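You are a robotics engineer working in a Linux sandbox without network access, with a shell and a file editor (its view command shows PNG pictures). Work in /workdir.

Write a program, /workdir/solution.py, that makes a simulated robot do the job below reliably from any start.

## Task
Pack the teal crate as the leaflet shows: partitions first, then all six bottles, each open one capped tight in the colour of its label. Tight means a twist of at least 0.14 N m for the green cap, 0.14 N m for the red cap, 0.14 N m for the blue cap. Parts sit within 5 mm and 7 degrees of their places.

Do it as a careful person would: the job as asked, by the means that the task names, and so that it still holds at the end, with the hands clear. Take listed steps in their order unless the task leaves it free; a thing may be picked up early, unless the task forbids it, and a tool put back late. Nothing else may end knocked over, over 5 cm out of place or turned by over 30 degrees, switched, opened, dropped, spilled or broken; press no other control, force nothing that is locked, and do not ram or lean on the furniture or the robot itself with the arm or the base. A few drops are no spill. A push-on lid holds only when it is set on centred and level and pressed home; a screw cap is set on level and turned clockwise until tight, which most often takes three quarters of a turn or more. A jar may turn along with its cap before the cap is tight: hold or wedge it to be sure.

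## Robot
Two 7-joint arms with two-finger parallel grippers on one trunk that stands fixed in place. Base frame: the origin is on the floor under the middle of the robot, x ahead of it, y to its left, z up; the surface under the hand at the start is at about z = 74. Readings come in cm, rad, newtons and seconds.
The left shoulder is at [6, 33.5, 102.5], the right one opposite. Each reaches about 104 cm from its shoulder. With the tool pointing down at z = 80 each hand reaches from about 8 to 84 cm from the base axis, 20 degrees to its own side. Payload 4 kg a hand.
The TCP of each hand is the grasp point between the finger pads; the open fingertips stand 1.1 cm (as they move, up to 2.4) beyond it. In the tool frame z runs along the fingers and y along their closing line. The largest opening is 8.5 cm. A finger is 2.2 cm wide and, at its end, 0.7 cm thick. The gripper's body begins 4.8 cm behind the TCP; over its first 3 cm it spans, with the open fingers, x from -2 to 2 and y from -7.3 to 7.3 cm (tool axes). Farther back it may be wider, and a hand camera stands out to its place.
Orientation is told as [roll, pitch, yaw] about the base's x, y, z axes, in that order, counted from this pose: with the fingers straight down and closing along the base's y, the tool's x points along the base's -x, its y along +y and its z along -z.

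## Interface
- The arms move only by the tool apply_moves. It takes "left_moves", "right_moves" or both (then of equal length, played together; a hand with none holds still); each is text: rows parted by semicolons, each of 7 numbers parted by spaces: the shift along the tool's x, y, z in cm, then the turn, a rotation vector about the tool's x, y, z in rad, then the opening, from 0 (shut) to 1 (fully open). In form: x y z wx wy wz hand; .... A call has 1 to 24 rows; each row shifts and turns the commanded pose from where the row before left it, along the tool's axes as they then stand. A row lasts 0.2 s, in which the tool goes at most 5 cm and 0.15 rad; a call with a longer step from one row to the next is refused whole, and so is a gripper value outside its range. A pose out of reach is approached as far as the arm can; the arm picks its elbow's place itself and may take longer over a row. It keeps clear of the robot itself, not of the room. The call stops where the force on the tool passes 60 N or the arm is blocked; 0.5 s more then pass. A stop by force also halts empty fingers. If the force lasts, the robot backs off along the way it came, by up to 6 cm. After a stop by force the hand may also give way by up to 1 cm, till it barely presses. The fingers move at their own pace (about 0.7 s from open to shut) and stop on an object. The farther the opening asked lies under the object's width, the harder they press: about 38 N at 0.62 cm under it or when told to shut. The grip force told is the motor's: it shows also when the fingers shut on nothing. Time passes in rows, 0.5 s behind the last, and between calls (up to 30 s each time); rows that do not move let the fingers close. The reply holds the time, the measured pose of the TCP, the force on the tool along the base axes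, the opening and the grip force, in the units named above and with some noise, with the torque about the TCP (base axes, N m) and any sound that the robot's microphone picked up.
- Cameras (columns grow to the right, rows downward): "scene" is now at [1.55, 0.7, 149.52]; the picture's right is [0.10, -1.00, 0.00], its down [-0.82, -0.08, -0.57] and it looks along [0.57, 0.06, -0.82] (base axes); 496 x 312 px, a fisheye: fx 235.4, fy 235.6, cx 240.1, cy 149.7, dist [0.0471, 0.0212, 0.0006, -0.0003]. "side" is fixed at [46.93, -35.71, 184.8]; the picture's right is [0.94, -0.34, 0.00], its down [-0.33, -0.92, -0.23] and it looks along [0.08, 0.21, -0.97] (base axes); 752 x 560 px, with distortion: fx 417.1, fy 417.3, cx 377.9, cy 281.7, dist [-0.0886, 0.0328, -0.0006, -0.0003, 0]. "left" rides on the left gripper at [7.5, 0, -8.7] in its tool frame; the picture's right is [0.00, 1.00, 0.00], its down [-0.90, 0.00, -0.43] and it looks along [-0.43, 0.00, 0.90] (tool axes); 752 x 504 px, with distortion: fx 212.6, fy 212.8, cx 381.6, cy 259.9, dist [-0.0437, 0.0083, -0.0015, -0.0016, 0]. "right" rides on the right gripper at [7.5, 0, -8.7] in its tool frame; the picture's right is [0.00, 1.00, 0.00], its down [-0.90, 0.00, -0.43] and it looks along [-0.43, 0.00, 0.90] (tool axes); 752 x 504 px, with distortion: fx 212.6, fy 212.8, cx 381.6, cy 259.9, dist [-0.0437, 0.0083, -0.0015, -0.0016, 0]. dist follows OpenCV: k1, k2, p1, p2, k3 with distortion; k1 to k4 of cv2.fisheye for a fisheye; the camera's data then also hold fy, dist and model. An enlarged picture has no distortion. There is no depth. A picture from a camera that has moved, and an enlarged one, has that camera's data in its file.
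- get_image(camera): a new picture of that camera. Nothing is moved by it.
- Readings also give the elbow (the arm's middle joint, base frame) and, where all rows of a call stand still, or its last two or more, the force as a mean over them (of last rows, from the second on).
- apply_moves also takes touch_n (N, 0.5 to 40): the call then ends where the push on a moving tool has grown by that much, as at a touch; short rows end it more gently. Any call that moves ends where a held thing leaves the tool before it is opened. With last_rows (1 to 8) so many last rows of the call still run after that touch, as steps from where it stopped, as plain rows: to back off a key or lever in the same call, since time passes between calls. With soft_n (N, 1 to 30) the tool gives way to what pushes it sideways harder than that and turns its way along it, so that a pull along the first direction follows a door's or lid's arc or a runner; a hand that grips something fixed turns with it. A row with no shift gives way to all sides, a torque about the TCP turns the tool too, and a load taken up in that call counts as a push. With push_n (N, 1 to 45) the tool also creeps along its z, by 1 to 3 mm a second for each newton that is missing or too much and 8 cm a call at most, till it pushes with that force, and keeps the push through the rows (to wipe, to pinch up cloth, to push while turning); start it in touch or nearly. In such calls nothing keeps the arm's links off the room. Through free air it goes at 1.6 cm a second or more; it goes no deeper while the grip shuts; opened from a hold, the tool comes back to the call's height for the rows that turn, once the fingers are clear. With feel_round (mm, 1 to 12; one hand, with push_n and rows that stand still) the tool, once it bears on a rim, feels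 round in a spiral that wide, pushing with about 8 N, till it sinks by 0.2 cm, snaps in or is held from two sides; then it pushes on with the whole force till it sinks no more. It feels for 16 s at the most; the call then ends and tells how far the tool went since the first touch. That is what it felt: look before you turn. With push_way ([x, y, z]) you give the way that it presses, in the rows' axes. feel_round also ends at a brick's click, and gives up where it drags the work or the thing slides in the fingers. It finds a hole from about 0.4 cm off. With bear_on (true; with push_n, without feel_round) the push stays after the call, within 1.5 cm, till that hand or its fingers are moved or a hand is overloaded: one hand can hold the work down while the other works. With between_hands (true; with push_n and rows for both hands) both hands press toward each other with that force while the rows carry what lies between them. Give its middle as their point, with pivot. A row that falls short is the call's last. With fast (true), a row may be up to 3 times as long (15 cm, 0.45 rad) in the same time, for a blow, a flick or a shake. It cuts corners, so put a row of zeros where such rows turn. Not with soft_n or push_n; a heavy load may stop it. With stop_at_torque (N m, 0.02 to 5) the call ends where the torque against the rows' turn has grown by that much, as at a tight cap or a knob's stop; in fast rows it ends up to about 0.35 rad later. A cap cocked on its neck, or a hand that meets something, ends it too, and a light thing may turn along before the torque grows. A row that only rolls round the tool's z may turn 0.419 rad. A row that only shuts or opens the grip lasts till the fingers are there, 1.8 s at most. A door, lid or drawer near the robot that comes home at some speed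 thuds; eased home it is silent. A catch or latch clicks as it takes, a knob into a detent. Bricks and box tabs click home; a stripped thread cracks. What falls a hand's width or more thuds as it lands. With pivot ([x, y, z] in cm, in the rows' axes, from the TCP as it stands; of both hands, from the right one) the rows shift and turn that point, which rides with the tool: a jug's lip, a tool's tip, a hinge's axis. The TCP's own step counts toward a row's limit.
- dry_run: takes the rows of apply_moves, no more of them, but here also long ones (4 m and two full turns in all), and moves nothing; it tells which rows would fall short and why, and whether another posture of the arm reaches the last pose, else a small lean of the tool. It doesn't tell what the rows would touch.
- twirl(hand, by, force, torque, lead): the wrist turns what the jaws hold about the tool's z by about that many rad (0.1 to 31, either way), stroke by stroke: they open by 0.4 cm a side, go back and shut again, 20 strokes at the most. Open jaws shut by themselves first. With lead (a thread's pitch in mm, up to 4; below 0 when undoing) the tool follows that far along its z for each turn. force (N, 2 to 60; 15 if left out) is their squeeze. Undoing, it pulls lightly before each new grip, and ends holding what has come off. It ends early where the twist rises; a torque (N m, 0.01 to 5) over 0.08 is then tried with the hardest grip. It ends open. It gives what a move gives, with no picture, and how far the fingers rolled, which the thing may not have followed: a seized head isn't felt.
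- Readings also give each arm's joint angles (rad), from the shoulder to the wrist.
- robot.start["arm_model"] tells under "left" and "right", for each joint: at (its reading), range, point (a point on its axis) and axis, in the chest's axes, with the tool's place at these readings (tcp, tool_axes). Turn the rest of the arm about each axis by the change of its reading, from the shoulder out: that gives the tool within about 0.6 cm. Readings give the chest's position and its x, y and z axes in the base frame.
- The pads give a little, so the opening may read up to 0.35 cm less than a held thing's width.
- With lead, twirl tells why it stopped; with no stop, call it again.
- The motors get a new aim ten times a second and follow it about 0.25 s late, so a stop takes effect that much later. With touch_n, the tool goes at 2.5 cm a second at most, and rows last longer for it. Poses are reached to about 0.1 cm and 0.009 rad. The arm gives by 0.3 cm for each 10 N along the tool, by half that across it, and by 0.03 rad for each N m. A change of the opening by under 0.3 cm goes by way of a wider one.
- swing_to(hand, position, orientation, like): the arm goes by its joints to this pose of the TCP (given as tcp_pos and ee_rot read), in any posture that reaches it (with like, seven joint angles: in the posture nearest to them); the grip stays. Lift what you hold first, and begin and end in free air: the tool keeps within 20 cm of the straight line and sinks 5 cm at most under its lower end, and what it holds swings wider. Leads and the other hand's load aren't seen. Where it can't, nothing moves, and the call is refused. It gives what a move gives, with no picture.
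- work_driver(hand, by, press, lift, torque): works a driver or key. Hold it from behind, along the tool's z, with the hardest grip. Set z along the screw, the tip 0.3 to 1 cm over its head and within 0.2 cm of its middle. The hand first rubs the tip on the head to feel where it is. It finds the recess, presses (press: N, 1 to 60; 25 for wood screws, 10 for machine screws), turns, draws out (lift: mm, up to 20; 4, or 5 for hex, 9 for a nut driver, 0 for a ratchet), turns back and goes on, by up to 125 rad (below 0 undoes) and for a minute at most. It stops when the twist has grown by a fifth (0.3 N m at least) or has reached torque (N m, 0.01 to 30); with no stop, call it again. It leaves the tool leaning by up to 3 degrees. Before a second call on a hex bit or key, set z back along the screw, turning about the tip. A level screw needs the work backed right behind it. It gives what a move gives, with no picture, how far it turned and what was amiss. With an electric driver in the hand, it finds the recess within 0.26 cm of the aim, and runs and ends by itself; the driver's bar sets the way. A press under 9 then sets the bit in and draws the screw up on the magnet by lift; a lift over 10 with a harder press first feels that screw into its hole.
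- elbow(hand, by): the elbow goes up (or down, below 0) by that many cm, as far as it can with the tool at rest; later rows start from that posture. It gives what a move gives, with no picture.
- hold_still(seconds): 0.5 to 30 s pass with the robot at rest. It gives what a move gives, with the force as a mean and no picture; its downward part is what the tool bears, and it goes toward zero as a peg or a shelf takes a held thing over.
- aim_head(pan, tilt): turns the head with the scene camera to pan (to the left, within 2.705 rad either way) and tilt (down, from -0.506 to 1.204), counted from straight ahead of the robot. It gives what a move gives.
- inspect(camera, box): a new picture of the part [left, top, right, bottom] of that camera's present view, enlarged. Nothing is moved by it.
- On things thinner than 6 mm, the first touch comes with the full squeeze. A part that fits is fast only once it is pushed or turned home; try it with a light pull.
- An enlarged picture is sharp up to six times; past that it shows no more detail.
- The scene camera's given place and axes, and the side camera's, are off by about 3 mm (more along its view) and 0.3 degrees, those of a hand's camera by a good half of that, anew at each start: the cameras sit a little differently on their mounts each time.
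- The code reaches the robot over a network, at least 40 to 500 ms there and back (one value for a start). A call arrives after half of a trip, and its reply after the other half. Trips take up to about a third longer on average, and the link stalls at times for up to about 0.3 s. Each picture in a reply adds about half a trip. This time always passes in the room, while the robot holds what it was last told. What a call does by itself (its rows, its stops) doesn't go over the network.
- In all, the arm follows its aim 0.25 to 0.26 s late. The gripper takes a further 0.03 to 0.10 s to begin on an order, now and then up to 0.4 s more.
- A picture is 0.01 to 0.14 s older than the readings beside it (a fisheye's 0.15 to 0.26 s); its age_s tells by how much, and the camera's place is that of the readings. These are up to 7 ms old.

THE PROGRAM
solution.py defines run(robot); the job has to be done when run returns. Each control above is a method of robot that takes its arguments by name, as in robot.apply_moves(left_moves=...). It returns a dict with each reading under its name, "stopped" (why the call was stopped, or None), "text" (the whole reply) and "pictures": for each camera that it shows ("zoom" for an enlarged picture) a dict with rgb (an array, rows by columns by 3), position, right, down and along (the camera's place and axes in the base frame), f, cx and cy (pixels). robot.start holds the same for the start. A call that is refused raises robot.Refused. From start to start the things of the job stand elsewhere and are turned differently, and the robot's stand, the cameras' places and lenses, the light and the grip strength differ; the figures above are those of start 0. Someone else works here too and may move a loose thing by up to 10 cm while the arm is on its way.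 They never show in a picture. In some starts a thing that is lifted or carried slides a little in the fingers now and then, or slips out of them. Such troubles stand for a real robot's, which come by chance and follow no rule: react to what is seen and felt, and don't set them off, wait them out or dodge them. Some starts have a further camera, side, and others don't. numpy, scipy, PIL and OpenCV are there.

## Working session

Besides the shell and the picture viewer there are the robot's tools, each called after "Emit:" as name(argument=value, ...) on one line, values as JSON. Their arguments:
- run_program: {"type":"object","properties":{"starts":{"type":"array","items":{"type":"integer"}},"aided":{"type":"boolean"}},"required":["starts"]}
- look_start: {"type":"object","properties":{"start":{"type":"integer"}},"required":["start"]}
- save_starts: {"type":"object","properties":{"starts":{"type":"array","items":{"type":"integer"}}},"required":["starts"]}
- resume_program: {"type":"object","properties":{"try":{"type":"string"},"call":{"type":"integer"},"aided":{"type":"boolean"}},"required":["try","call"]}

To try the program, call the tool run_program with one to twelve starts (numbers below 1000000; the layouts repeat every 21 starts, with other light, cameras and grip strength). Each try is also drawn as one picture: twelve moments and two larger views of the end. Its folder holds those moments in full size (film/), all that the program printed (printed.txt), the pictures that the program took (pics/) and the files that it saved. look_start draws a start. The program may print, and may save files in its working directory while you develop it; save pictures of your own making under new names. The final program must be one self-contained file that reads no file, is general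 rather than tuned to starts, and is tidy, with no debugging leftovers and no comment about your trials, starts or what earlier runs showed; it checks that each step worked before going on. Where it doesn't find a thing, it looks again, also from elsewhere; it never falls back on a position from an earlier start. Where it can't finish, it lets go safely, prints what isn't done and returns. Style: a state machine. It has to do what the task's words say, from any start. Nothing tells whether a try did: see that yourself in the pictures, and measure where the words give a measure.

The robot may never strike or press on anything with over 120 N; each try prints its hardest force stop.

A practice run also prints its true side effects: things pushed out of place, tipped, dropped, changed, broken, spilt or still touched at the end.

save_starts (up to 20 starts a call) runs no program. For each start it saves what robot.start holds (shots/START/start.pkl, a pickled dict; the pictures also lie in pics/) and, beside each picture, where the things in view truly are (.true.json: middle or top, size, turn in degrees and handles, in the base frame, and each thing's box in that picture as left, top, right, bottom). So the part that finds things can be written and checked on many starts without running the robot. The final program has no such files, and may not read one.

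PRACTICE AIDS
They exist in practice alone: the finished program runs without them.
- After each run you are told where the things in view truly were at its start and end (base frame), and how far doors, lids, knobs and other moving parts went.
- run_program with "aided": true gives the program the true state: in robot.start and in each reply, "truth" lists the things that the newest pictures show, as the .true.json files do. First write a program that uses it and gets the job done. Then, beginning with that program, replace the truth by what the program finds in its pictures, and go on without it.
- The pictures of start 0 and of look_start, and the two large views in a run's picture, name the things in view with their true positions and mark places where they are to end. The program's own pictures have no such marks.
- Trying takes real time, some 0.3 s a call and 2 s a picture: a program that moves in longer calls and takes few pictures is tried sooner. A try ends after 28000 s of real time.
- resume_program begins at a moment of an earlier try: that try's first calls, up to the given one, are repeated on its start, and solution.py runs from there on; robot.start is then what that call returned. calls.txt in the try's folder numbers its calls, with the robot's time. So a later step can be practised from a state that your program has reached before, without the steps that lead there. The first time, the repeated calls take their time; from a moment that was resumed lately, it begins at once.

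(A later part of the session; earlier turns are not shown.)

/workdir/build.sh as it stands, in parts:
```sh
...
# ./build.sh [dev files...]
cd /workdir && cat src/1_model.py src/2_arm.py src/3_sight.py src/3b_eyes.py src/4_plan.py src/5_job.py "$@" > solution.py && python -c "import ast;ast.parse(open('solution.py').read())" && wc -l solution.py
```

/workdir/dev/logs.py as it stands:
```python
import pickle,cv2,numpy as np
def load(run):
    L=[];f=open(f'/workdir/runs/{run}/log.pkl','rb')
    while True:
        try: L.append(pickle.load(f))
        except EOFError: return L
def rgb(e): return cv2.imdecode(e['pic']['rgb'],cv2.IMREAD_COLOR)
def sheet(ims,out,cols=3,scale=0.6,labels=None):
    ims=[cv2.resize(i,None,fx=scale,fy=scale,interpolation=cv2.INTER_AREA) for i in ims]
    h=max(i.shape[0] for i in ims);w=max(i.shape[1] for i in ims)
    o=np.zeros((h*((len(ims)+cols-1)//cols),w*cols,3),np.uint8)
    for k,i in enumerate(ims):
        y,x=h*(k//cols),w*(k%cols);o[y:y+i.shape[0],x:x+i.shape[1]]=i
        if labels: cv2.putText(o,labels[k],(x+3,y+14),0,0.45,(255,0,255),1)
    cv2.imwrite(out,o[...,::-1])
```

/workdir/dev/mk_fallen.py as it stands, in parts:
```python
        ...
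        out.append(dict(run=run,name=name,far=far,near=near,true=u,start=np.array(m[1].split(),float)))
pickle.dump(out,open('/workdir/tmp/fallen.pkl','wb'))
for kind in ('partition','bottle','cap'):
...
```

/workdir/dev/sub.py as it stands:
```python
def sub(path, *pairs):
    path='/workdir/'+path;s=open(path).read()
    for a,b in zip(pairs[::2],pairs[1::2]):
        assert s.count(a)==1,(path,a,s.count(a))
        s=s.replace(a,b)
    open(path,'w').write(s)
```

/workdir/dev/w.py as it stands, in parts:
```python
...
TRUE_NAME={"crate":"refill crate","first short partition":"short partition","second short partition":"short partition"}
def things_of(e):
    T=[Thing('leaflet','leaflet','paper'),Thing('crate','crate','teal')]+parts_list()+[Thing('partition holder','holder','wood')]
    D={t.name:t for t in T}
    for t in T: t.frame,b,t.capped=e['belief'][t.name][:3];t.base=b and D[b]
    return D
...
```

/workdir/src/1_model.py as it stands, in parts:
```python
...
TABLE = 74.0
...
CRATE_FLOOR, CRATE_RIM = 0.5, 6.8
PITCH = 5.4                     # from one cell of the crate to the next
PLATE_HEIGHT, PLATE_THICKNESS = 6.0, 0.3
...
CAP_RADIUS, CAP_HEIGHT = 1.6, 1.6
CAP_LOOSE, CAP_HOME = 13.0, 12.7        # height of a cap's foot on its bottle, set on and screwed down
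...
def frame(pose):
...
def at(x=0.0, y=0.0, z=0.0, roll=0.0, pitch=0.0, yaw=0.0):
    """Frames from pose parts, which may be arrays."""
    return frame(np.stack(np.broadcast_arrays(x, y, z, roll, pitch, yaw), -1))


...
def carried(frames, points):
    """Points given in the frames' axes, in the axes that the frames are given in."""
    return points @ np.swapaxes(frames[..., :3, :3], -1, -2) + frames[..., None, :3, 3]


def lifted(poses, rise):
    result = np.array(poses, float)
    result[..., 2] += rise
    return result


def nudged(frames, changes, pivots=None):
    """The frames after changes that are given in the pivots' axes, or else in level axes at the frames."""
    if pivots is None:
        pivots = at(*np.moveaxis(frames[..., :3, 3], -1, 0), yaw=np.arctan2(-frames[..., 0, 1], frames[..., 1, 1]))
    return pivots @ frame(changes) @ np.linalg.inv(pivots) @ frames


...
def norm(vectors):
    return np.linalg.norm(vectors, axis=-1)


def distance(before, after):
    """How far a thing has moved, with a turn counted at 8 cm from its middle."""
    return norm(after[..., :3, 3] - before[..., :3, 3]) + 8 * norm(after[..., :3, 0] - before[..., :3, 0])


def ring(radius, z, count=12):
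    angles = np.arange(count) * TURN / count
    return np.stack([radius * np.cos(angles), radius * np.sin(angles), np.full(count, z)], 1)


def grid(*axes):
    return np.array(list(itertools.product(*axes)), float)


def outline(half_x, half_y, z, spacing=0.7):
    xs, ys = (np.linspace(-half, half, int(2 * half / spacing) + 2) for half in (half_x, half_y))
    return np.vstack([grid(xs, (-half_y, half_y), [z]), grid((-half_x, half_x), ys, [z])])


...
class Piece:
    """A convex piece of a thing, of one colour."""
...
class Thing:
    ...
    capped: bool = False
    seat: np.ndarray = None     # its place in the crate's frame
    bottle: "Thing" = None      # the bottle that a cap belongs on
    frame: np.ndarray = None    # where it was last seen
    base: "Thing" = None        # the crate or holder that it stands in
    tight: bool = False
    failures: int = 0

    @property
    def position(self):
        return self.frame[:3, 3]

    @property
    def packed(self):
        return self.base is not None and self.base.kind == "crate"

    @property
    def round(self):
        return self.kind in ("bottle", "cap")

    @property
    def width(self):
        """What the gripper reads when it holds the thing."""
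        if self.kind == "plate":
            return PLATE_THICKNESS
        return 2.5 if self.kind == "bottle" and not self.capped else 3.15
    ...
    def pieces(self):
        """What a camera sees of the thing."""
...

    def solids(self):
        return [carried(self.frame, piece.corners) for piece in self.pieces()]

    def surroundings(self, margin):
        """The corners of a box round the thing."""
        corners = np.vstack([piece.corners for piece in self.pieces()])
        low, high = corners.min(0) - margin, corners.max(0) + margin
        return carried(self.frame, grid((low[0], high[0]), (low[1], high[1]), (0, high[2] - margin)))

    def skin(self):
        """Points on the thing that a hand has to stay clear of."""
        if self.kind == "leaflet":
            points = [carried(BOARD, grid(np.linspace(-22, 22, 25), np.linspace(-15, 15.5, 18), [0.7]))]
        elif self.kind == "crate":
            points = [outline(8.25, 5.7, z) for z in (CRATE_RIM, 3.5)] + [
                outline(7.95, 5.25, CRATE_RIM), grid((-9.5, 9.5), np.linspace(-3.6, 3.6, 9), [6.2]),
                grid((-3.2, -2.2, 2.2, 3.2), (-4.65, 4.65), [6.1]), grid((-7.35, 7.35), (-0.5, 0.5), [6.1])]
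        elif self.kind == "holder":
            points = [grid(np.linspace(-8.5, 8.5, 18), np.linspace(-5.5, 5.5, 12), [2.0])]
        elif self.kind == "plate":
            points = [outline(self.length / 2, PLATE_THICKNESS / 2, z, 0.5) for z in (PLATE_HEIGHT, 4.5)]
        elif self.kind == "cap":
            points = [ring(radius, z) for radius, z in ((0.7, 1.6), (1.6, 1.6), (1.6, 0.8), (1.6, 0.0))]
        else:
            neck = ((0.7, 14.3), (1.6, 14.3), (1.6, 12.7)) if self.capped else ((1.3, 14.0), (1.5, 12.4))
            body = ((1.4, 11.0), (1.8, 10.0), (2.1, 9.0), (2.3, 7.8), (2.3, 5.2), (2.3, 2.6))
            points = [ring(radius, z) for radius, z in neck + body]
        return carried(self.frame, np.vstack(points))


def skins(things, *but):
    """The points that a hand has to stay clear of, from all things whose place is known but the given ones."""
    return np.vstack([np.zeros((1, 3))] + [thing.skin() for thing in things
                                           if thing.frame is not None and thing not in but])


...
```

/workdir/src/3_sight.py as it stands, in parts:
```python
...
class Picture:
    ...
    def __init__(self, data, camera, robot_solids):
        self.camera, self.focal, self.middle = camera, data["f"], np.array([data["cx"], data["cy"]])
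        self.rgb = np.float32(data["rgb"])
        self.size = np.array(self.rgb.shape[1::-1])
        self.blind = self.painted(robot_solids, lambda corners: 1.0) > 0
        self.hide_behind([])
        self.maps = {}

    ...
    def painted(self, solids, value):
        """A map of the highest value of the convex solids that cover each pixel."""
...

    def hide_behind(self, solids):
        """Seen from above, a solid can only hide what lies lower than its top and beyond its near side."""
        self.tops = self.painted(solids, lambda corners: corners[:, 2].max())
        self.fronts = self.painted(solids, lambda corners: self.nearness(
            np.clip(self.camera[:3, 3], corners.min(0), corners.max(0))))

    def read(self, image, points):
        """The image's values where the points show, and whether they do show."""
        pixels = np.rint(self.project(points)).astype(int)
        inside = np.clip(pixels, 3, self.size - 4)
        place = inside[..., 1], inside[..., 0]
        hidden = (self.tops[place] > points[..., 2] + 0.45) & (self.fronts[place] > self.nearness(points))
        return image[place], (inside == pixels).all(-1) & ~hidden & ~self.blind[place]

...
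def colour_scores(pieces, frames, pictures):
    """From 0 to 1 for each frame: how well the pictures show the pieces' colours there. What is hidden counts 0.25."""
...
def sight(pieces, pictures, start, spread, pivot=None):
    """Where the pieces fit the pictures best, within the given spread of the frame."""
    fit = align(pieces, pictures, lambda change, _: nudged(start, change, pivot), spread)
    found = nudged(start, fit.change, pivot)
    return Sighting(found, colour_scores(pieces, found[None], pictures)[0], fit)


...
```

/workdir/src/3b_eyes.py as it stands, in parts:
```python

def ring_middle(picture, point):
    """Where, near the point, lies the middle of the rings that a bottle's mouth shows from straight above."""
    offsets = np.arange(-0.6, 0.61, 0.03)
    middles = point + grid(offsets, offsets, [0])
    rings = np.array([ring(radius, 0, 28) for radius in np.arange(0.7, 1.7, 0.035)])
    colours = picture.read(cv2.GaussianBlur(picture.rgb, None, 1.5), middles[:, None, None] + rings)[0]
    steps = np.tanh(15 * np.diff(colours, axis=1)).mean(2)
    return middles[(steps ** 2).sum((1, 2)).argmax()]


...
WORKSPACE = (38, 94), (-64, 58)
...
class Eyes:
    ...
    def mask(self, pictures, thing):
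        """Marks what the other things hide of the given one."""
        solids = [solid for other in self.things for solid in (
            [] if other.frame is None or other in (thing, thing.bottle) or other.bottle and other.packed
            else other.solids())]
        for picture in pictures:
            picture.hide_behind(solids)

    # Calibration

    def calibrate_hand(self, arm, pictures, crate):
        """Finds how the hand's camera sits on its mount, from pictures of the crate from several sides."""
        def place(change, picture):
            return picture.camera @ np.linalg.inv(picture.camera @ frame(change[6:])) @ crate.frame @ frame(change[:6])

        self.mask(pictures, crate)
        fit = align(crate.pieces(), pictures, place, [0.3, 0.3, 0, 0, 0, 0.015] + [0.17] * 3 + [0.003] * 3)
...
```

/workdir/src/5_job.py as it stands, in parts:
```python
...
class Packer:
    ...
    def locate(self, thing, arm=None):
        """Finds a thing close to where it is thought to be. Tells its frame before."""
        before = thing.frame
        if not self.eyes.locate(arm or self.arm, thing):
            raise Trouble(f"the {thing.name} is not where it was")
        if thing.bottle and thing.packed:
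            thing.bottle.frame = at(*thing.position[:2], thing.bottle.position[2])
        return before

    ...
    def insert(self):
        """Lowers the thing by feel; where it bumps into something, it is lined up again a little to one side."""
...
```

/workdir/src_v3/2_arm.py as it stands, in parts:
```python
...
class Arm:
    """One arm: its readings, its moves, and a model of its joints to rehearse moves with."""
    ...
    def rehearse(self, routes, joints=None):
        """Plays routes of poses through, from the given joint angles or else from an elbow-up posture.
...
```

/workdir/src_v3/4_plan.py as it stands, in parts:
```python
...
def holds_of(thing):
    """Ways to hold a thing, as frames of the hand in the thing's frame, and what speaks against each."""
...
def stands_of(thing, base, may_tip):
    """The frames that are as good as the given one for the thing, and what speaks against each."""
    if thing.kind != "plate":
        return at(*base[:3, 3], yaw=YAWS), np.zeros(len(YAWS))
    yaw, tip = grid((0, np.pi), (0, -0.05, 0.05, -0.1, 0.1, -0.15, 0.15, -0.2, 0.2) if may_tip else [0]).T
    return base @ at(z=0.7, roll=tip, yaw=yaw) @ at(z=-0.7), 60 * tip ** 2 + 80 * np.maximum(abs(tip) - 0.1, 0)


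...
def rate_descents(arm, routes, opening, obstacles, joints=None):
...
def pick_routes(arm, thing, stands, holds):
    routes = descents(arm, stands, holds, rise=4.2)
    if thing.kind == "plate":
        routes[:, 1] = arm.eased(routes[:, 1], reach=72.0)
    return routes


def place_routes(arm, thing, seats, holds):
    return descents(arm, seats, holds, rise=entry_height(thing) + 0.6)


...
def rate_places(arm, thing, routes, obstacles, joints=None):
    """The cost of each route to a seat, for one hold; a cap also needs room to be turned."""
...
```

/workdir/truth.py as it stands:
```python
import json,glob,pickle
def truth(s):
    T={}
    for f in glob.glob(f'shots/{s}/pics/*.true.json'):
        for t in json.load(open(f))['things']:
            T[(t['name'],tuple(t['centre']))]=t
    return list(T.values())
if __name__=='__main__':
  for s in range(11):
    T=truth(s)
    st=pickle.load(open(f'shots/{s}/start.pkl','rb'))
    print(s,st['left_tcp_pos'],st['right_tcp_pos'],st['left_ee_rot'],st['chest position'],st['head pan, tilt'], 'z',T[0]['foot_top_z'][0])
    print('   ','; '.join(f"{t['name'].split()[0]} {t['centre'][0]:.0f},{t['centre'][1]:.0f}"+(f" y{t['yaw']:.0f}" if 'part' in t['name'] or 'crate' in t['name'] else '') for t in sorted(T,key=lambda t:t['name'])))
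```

View /workdir/tmp/f_partition.png

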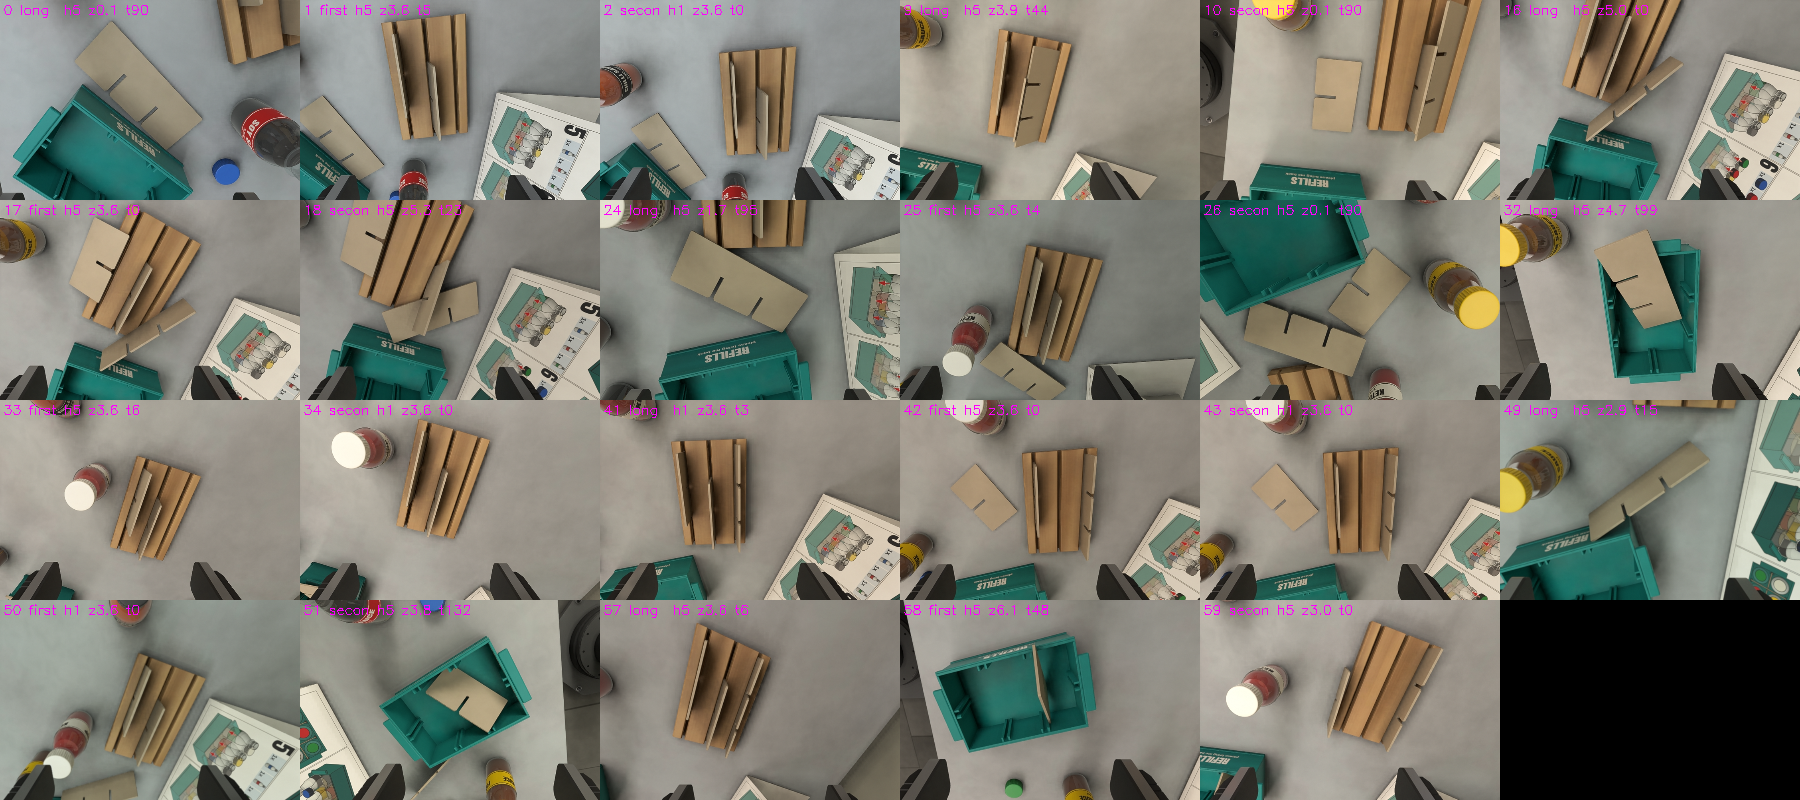

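View /workdir/tmp/f_cap.png

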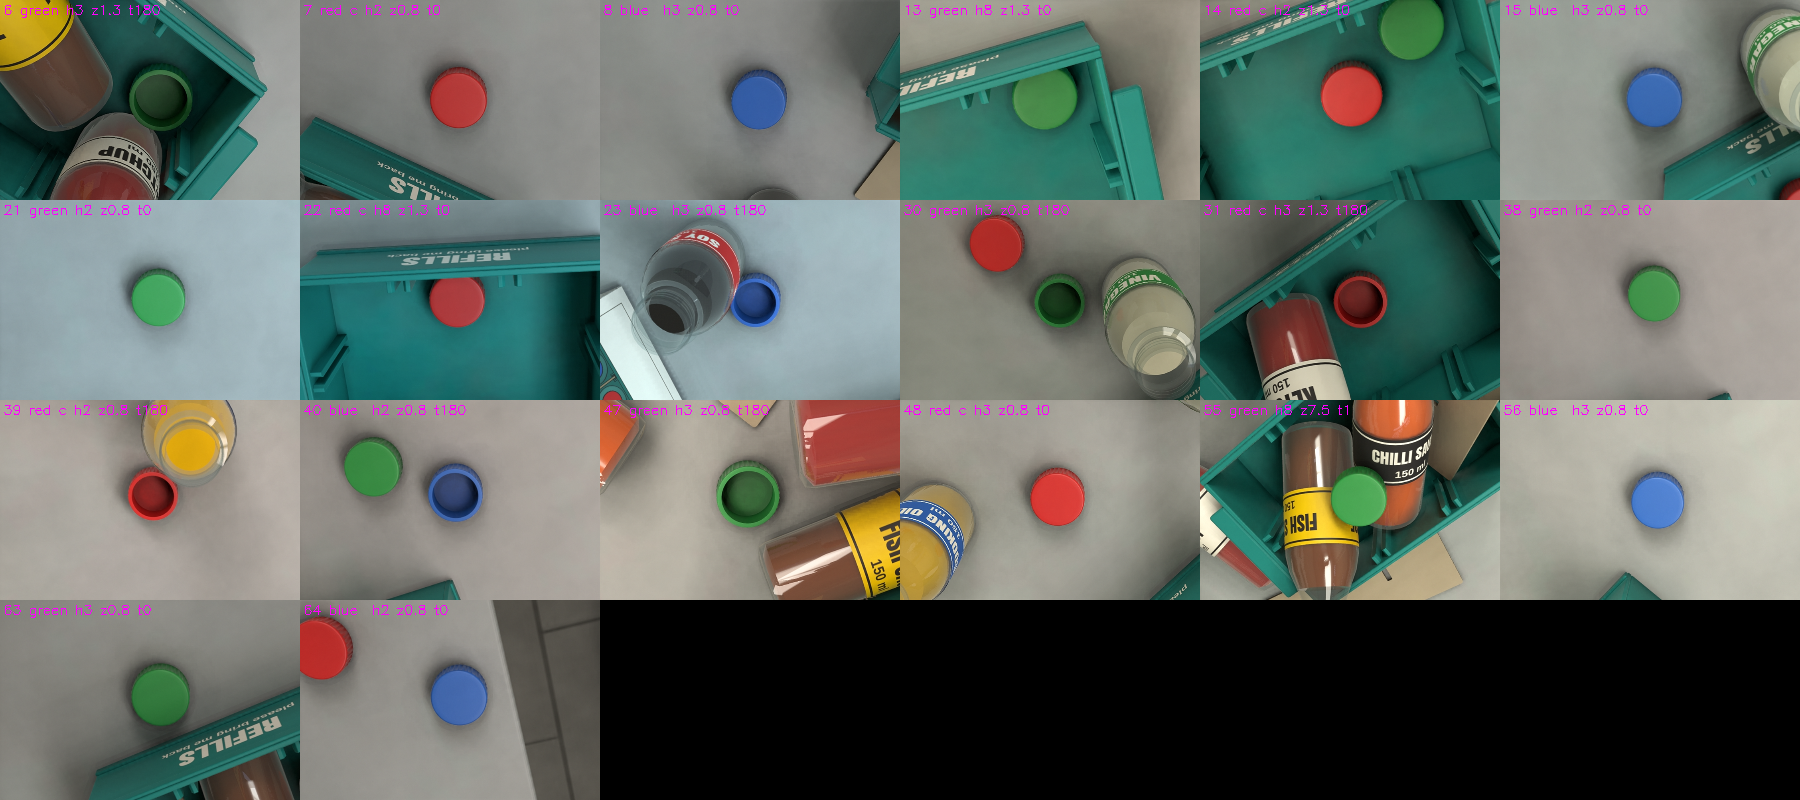

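View /workdir/tmp/f_bottle.png

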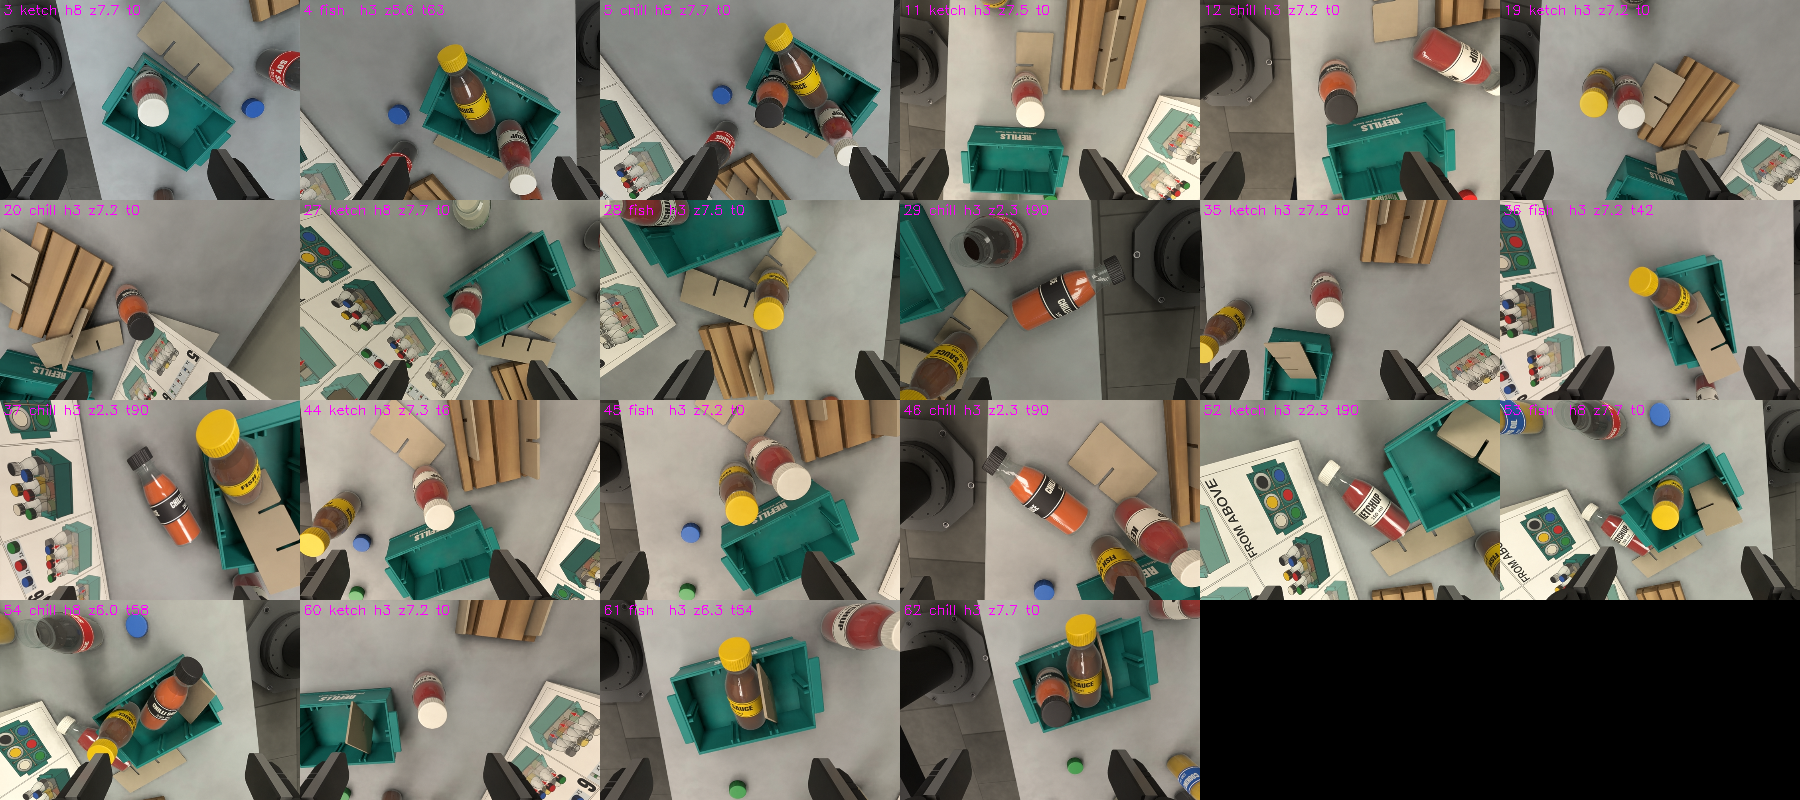

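```bash
cd /workdir && for s in 85 87 90; do echo == $s; grep -n -B7 "TROUBLE \(no hand\|the .* hand did\|the fingers shut\)" runs/020_start$s/log.txt | sed 's/  */ /g' | cut -c1-150; done; grep -B6 "^Not done" tmp/fake2.txt | grep START;  grep -c START tmp/fake2.txt; grep -c "^The crate" tmp/fake2.txt; grep "Trouble" tmp/fake2.txt | sort | uniq -c
```

```text
== 85
60- see#38 partition holder: ok 0.60=0.94*0.63 n157 [65.33 28.16 -1.36] err [0.03 0.06 0. ] yaw 0.2
61- see#38 first short partition: ok 0.28=0.91*0.31 n96 [65.78 26.27 -1.36] err [0.28 0.17 0. ] yaw 0.2 TILT 6
62- .. left [66.42 23.6 98. 0. 0. 4.93] cpu 2.9
63- 220.1 c85 grasp [first short partition] real 307
64- see#39 partition holder: ok 0.46=0.82*0.56 n123 [65.27 28.13 -1.36] err [-0.03 0.03 0. ] yaw 0.2
65- see#39 first short partition: ok 0.29=0.85*0.33 n86 [65.78 26.23 -1.36] err [0.28 0.13 0. ] yaw 0.2 TILT 6
66- move done off [ 0.16 -0.03 0.22 0. 0. 0. ] F [0.4 0.6 2. ] T [ 0.03 0. -0.03] w 2.68
67: TROUBLE the fingers shut to 1.79 cm
== 87
202- TROUBLE dropped on purpose
203- .. right [ 71.51 -14.74 86.65 0.04 -0. 5.46] cpu 1.1
204- 756.7 c344 recover [red cap]
205- 761.4 c346 recover [red cap]
206- TRUE MOVE ketchup bottle [[73.3, -13.0, 81.7]] -> [72.3, -8.1, 80.4] tilt 52 yaw -160.0
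207- LIES {'name': 'red cap', 'centre': [68.0, -12.6, 75.3], 'size': [3.2, 3.2, 1.6], 'yaw': -24.0, 'tilt': 180, 'foot_top_z': [74.5, 76.1]} fresh Tru
208- 800.2 c363 approach [blue cap] real 1016
209: TROUBLE no hand can bring it to its place
== 90
177- TRUE MOVE short partition [[65.2, 23.0, 77.6], [52.2, -10.8, 79.0]] -> [56.1, -8.1, 78.9] tilt 69 yaw 65.0
178- TRUE MOVE ketchup bottle [[70.8, -5.5, 76.3]] -> [73.0, -3.8, 76.3] tilt 90 yaw -144.0
179- TRUE MOVE fish sauce bottle [[63.6, -9.4, 81.7]] -> [64.6, -1.3, 80.1] tilt 57 yaw -145.0
180- TRUE MOVE chilli sauce bottle [[55.1, -11.8, 80.0]] -> [58.9, -7.6, 79.6] tilt 63 yaw 4.0
181- LIES {'name': 'green cap', 'centre': [61.5, -4.1, 81.5], 'size': [3.2, 3.2, 1.6], 'yaw': -41.0, 'tilt': 1, 'foot_top_z': [80.7, 82.3]} fresh True
182- see#143 crate: ok 0.33=0.48*0.68 n189 [60.84 -5.32 -2.67] err [-0.06 -0.02 0. ] yaw 0.2
183- 579.5 c312 approach [red cap] real 805
184: TROUBLE no hand can bring it to its place
26
24
      6 Trouble with the first short partition: the fingers shut to 0.0 cm
      6 Trouble with the long partition: no hand can bring it to its place
```

```bash
cd /workdir && grep -A1 "START 117\|START 116" tmp/fake2.txt | cut -c1-120; sed -n 1,60p dev/fake.py; cat > tmp/a.py <<'E'
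import sys;sys.path.insert(0,'/workdir/dev')
from w import *
for run,name,tmax in (('020_start87','blue cap',800.3),('020_start90','red cap',579.6)):
    S=pickle.load(open(f'/workdir/runs/{run}/start.pkl','rb'));arms=[Arm(None,n,S) for n in('left','right')]
    e=[e for e in logs.load(run) if e['time']<=tmax][-1];T=things_of(e);th=T[name];things=list(T.values())
    seat=at(*(T['crate'].frame@th.seat)[:3,3]);print(run,th.position,seat[:3,3],{k:t.position.round(1).tolist() for k,t in T.items() if t.frame is not None})
    holds,_=holds_of(th)
    for arm in arms:
        picks=pick_routes(arm,th,stands_of(th,th.frame,True)[0][None],holds[:,None])
        print(arm.name,'pick',np.isfinite(rate_descents(arm,picks,5.4,skins(things,th))[1].reshape(len(holds),-1)).sum(1),'reach',np.isfinite(arm.rehearse(picks)[1].reshape(len(holds),-1)).sum(1))
        pl=place_routes(arm,th,stands_of(th,seat,False)[0][None],holds[:,None])
        print('   place',np.isfinite(rate_places(arm,th,pl,skins(things,th,th.bottle)).reshape(len(holds),-1)).sum(1))
E
python tmp/a.py
```

```text
START 116 [56.76  1.55 -0.27] [77.26 26.65 -2.52]
The crate is packed and the caps are tight.
--
START 117 [ 68.   -18.58  -2.49] [68.41 26.75  1.9 ]
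Trouble with the long partition: no hand can bring it to its place
"""Kinematic stand-in for the robot with perfect eyes: checks the flow and the planner."""
import sys, pickle, time, copy, traceback, os
sys.path.insert(0, '/workdir')
exec(''.join(open(f'/workdir/src/{f}.py').read() for f in ('1_model', '2_arm', '3_sight', '3b_eyes', '4_plan', '5_job')))
from truth import truth
np.set_printoptions(precision=2, suppress=True, linewidth=170)
VERB = int(os.environ.get('V', 0))

def world(s):
    T = truth(s); parts = parts_list()
    crate = Thing('crate', 'crate', 'teal'); holder = Thing('partition holder', 'holder', 'wood'); leaf = Thing('leaflet', 'leaflet', 'paper')
    fr = lambda t: at(*t['centre'][:2], t['foot_top_z'][0], yaw=np.radians(t['yaw']))
    g = lambda n: [t for t in T if t['name'] == n]
    crate.frame = fr(g('refill crate')[0]); holder.frame = fr(g('partition holder')[0])
    sh = sorted(g('short partition'), key=lambda t: t['centre'][0])
    for p in parts:
        p.frame = fr(sh.pop(0) if 'short' in p.name else g(p.name)[0])
        if p.round: p.frame = at(*p.position)
    return [leaf, crate] + parts + [holder]

def random_world(seed):
    r = np.random.default_rng(seed); parts = parts_list()
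    crate = Thing('crate', 'crate', 'teal', frame=at(r.uniform(54, 70), r.uniform(-23, 5), 74, yaw=r.uniform(0, TURN)))
    holder = Thing('partition holder', 'holder', 'wood', frame=at(r.uniform(63, 78), r.uniform(17, 36), 74, yaw=r.uniform(0, TURN)))
    leaf = Thing('leaflet', 'leaflet', 'paper')
    for p, y in zip(parts[:3], r.permutation(GROOVES)): p.frame = holder.frame @ at(r.uniform(-1, 1) * (8.0 - p.length / 2), y, GROOVE_FLOOR)
    placed = [crate, holder]
    for p in parts[3:]:
        while True:
            xy = (r.uniform(43, 85), r.uniform(-55, 49)) if p.kind == 'bottle' else (r.uniform(44, 80), r.uniform(-57, 4))
            if min(norm(np.subtract(xy, (6, s * 33.5))) for s in (1, -1)) > (80 if p.kind == 'bottle' else 78): continue
            if all(norm(q.position[:2] - xy) > 8 if q.round else norm(q.skin()[:, :2] - xy).min() > 5.5 for q in placed): break
        p.frame = at(*xy, 74); placed.append(p)
    return [leaf, crate] + parts + [holder]

class Fake:
    class Refused(Exception): pass
    def __init__(self, s, W):
        self.start = pickle.load(open(f'/workdir/shots/{s}/start.pkl', 'rb')); self.W = W
        self.A = {h: Arm(None, h, dict(self.start)) for h in ('left', 'right')}
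        self.q = {h: a.joints for h, a in self.A.items()}; self.F = {h: frame(a.pose) for h, a in self.A.items()}
        self.w = {h: 8.5 for h in self.A}; self.held = {h: None for h in self.A}; self.t = 0; self.calls = 0; self.warned = set(); self.twist = 0
        self.slips = {}; self.lifted = 0
    def reply(self, stopped=None):
        self.calls += 1; r = dict(stopped=stopped, time_s=round(self.t, 1))
        for h in self.A:
            p = pose_of(self.F[h])
            r.update({f'{h}_tcp_pos': p[:3], f'{h}_ee_rot': p[3:], f'{h}_grip_width': self.w[h], f'{h}_joint angles': self.q[h], f'{h}_torque': [0, 0, self.twist], f'{h}_ft_force': [0, 0, 0]})
        return r
    def warn(self, *k):
        if k[:3] not in self.warned: self.warned.add(k[:3]); print('   WARN', *k, 't', round(self.t), STATE[0])
    def check(self, h):
        held = self.held[h] and self.held[h][0]
        for t in self.W:
            if t.frame is None or t is held: continue
            if clearance(pose_of(self.F[h])[None], self.w[h], t.skin())[0] < -0.15 and not any(o and o[0] is t for o in self.held.values()): self.warn('hand hits', h, t.name, pose_of(self.F[h]), self.w[h])
            if held and not self.held[h][2] and t.kind not in ('plate',) and not (held.kind == 'plate' and t.kind in ('holder', 'crate')) and t is not self.true(held.bottle):
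                if norm(held.skin()[:, None] - t.skin()).min() < 0.35 and not (norm((held.position - self.W[1].position)[:2]) < 7): self.warn('load hits', held.name, t.name, held.position)
    def true(self, thing): return thing and next(t for t in self.W if t.name == thing.name)
    def floor(self, t):
020_start87 [ 61.11 -33.71  74.  ] [61.59 -9.96 87.2 ] {'leaflet': [86.3, -14.6, 74.0], 'crate': [67.4, -11.5, 74.0], 'vinegar bottle': [68.2, -24.5, 74.0], 'soy sauce bottle': [51.0, -14.3, 74.0], 'cooking oil bottle': [59.0, -32.2, 74.0], 'blue cap': [61.1, -33.7, 74.0], 'partition holder': [69.7, 14.8, 74.0]}
left pick [0 0 0 0 0 0 0 0] reach [0 0 0 0 0 0 0 4]
   place [19  9  6  9  6  9  6  9]
right pick [0 0 0 0 0 0 0 0] reach [24 24 24 24 24 20 22 21]
   place [21 21 21 21 21 15 12 13]
020_start90 [ 66.96 -24.79  74.  ] [56.45 -5.98 87.2 ] {'leaflet': [78.1, 5.3, 74.0], 'crate': [57.3, -8.6, 74.0], 'vinegar bottle': [69.3, -49.7, 74.0], 'soy sauce bottle': [64.8, -23.4, 74.0], 'cooking oil bottle': [77.7, -27.6, 74.0], 'red cap': [67.0, -24.8, 74.0], 'blue cap': [57.1, -22.4, 74.0], 'partition holder': [69.1, 20.8, 74.0]}
left pick [0 0 0 0 0 0 0 0] reach [0 0 0 0 0 4 3 6]
   place [21 21 21 15 12 13 10 11]
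right pick [0 0 0 0 0 0 0 0] reach [24 24 24 24 24 20 20 16]
   place [21 21 21 20 21 17 14 14]
```

```bash
cd /workdir && python - <<'E'
import sys;sys.path.insert(0,'dev')
from sub import sub
sub('src/1_model.py',
'''    @property
    def width(self):''','''    @property
    def upright(self):
        return self.frame[2, 2] > 0.999

    @property
    def height(self):
        return {"plate": PLATE_HEIGHT, "cap": CAP_HEIGHT, "bottle": CAP_HOME + CAP_HEIGHT}[self.kind]

    @property
    def width(self):''',
'''    def solids(self):
        return [carried(self.frame, piece.corners) for piece in self.pieces()]
''','''    def solids(self):
        """The corners of convex solids that make up what the thing hides."""
        if self.kind == "crate":
            ends = grid((-8.1, -2.7, 2.7, 8.1), (-5.5, 0, 5.5), [0])[[0, 1, 2, 5, 8, 11, 10, 9, 6, 3, 0]]
            solids = [np.vstack([wall, lifted(wall, CRATE_RIM)]) for wall in zip(ends, ends[1:])]
            solids += [grid((8.1 * side, 9.5 * side), (-3.6, 3.6), [6.5]) for side in (1, -1)]
        elif self.kind == "plate":
            solids = [grid((-self.length / 2, self.length / 2), (-0.15, 0.15), (0, PLATE_HEIGHT))]
        else:
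            solids = [piece.corners for piece in self.pieces()]
        return [carried(self.frame, corners) for corners in solids]
''',
'''            points = [outline(self.length / 2, PLATE_THICKNESS / 2, z, 0.5) for z in (PLATE_HEIGHT, 4.5)]
''','''            heights = (PLATE_HEIGHT, 4.5) if self.base else np.linspace(0, PLATE_HEIGHT, 7)
            points = [outline(self.length / 2, PLATE_THICKNESS / 2, z, 0.5) for z in heights]
''','(2.3, 5.2), (2.3, 2.6))','(2.3, 5.2), (2.3, 2.6), (2.2, 0.2))',
'''    def skin(self):''','''    def plain_patch(self):
        """Points that look all alike if the thing is the right way up: a cap's top, or where a partition has no slot."""
        if self.kind == "cap":
            return np.vstack([ring(radius, CAP_HEIGHT, 16) for radius in np.arange(0.6, 1.45, 0.08)])
        slots, heights = ((-PITCH / 2, PITCH / 2), (0.6, 2.4)) if self.length > 2 * PITCH else ([0], (3.6, 5.4))
        return np.vstack([grid(x + np.arange(-0.7, 0.7, 0.07), [0], np.linspace(*heights, 7)) for x in slots])

    def skin(self):''')
sub('src/3_sight.py','''        self.hide_behind([])
''','''        self.hide_behind([], [])
''','''    def hide_behind(self, solids):
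        """Seen from above, a solid can only hide what lies lower than its top and beyond its near side."""
''','''    def hide_behind(self, solids, lookalikes):
        """Seen from above, a solid can only hide what lies lower than its top and beyond its near side.

        Where a lookalike of the thing that is sought shows, the picture tells nothing.
        """
        self.unclear = self.blind | (self.painted(lookalikes, lambda corners: 1.0) > 0)
''','& ~hidden & ~self.blind[place]','& ~hidden & ~self.unclear[place]',
'''def ring_middle(''','''def seek_tumbled(pieces, pictures, points):
    """Finds the pieces turned any way, with the middle of the first one near one of the points."""
    random, middle = np.random.default_rng(0), pieces[0].corners.mean(0)
    corners = np.vstack([piece.corners[::1 + len(piece.corners) // 20] for piece in pieces])

    def rated(frames):
        frames[:, 2, 3] += np.maximum(TABLE - carried(frames, corners)[..., 2].min(1), 0)
        return frames, colour_scores(pieces, frames, pictures)

    def pivot(place):
        return at(*carried(place, middle[None])[0])

    glow = colour_scores([Piece(pieces[0].colour, None, np.zeros((1, 3)))], at(*points.T), pictures)
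    frames = at(*np.repeat(points[np.argsort(-glow)[:250]], 40, 0).T)
    frames[:, :3, :3] = Rotation.random(len(frames), 0).as_matrix()
    frames, scores = rated(frames @ at(*-middle))
    sightings, unit = [], np.array([1, 1, 1, 0.25, 0.25, 0.25])
    for _ in range(7):
        place = frames[scores.argmax()]
        scores[distance(frames, place) < 8] = -1
        for share in np.geomspace(1.3, 0.3, 6):
            near, near_scores = rated(nudged(place, share * unit * random.normal(size=(150, 6)), pivot(place)))
            place = near[near_scores.argmax()]
        for share in (0.5, 0.2):
            seen = sight(pieces, pictures, place, share * unit, pivot(place))
            place = seen.frame
        sightings.append(seen)
    return max(sightings, key=lambda sighting: sighting.score)


def unevenness(pictures, points):
    """How much the brightness differs among the points, as a share of its mean."""
    readings = [picture.read(picture.rgb.mean(2), points) for picture in pictures]
    return np.median([values[shown].std() / values[shown].mean() for values, shown in readings if shown.mean() > 0.5] or 0)


def ring_middle(''')
s=open('src/3b_eyes.py').read()
a=s.index('        solids = [solid for other in self.things for solid in (');b=s.index('    # Calibration')
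sub('src/3b_eyes.py',s[a:b],'''        solids, lookalikes = [], []
        for other in self.things:
            on_bottle = other.bottle and other.packed or other is thing.bottle and (thing.packed or thing.held)
            if other.frame is not None and other is not thing and not on_bottle:
                (lookalikes if other.colour == thing.colour else solids).extend(other.solids())
        for picture in pictures:
            picture.hide_behind(solids, lookalikes)

'''.replace(' and (thing.packed or thing.held)',' and thing.packed'))
E
cat > dev/b_fallen.py <<'E'
import sys;sys.path.insert(0,'/workdir/dev')
from w import *
E=pickle.load(open('/workdir/tmp/fallen.pkl','rb'))
kind=sys.argv[1];part=int(sys.argv[2]);R={}
for k,c in [(k,c) for k,c in enumerate(E) if c['name'].endswith(kind)][part::2]:
    e=c['near'][0];T=things_of(e);th=T[c['name']];th.frame=th.base=None;u=c['true']
    # other plates: known where they stand in the holder, and fallen ones by the earlier results
    for o in T.values():
        if o.kind=='plate' and o is not th and o.frame is None:
            cc=[t for t in e['seen'] if t['name']==TRUE_NAME.get(o.name,o.name) and norm(np.subtract(t['centre'],u['centre']))>0.5]
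            for t in cc[:1]: o.frame=at(*t['centre'],yaw=np.radians(t['yaw']))@at(roll=np.radians(t['tilt']))@at(z=-3)
    far=[picture(x) for x in c['far']];near=[picture(x) for x in c['near']];mask(far+near,T,th);t0=time.process_time()
    pts=grid(*(np.arange(*s,1.3) for s in WORKSPACE),TABLE+np.arange(0.4,11,1.3))
    a=seek_tumbled(th.pieces(),far,pts);mid=lambda F:carried(F,np.array([[0,0,th.height/2]]))[0];t1=time.process_time()
    r=3 if th.kind=='cap' else 7
    m=mid(a.frame) if norm(mid(a.frame)-u['centre'])<4 else np.array(u['centre'])
    b=seek_tumbled(th.pieces(),near,m+grid(*[np.linspace(-r,r,17)]*3))
    tilt=lambda F:np.degrees(np.arccos(np.clip(F[2,2],-1,1)))
    un=[unevenness(near,carried(F,th.plain_patch())) for F in (b.frame,b.frame@at(z=th.height,roll=np.pi))] if th.kind!='bottle' else [0,0]
    print(f"{k:2d} {th.name[:5]} z{u['centre'][2]-74:4.1f} tilt {u['tilt']:3d} | far {a.score:.2f}={a.colour:.2f}*{a.fit.quality:.2f} err {norm(mid(a.frame)-u['centre']):4.1f} t {tilt(a.frame):3.0f} | near {b.score:.2f}={b.colour:.2f}*{b.fit.quality:.2f} err {norm(mid(b.frame)-u['centre']):4.2f} t {tilt(b.frame):3.0f} un {un[0]:.2f} {un[1]:.2f} cpu {t1-t0:.0f}+{time.process_time()-t1:.0f}",flush=True)
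    R[k]=(a.frame,b.frame)
pickle.dump(R,open(f'/workdir/tmp/b_fallen_{kind}{part}.pkl','wb'))
E
export OMP_NUM_THREADS=1; (python dev/b_fallen.py partition 0 & python dev/b_fallen.py partition 1; wait) 2>&1 | sort -n
```

```text
      ^^^^^^^^^^^^
      ^^^^^^^^^^^^
    a=seek_tumbled(th.pieces(),far,pts);mid=lambda F:carried(F,np.array([[0,0,th.height/2]]))[0];t1=time.process_time()
    a=seek_tumbled(th.pieces(),far,pts);mid=lambda F:carried(F,np.array([[0,0,th.height/2]]))[0];t1=time.process_time()
  File "/workdir/dev/b_fallen.py", line 14, in <module>
  File "/workdir/dev/b_fallen.py", line 14, in <module>
NameError: name 'seek_tumbled' is not defined
NameError: name 'seek_tumbled' is not defined
Traceback (most recent call last):
Traceback (most recent call last):Traceback (most recent call last):
  File "<stdin>", line 41, in <module>
  File "/workdir/dev/sub.py", line 4, in sub
    assert s.count(a)==1,(path,a,s.count(a))
           ^^^^^^^^^^^^^
AssertionError: ('/workdir/src/3_sight.py', 'def ring_middle(', 0)
```

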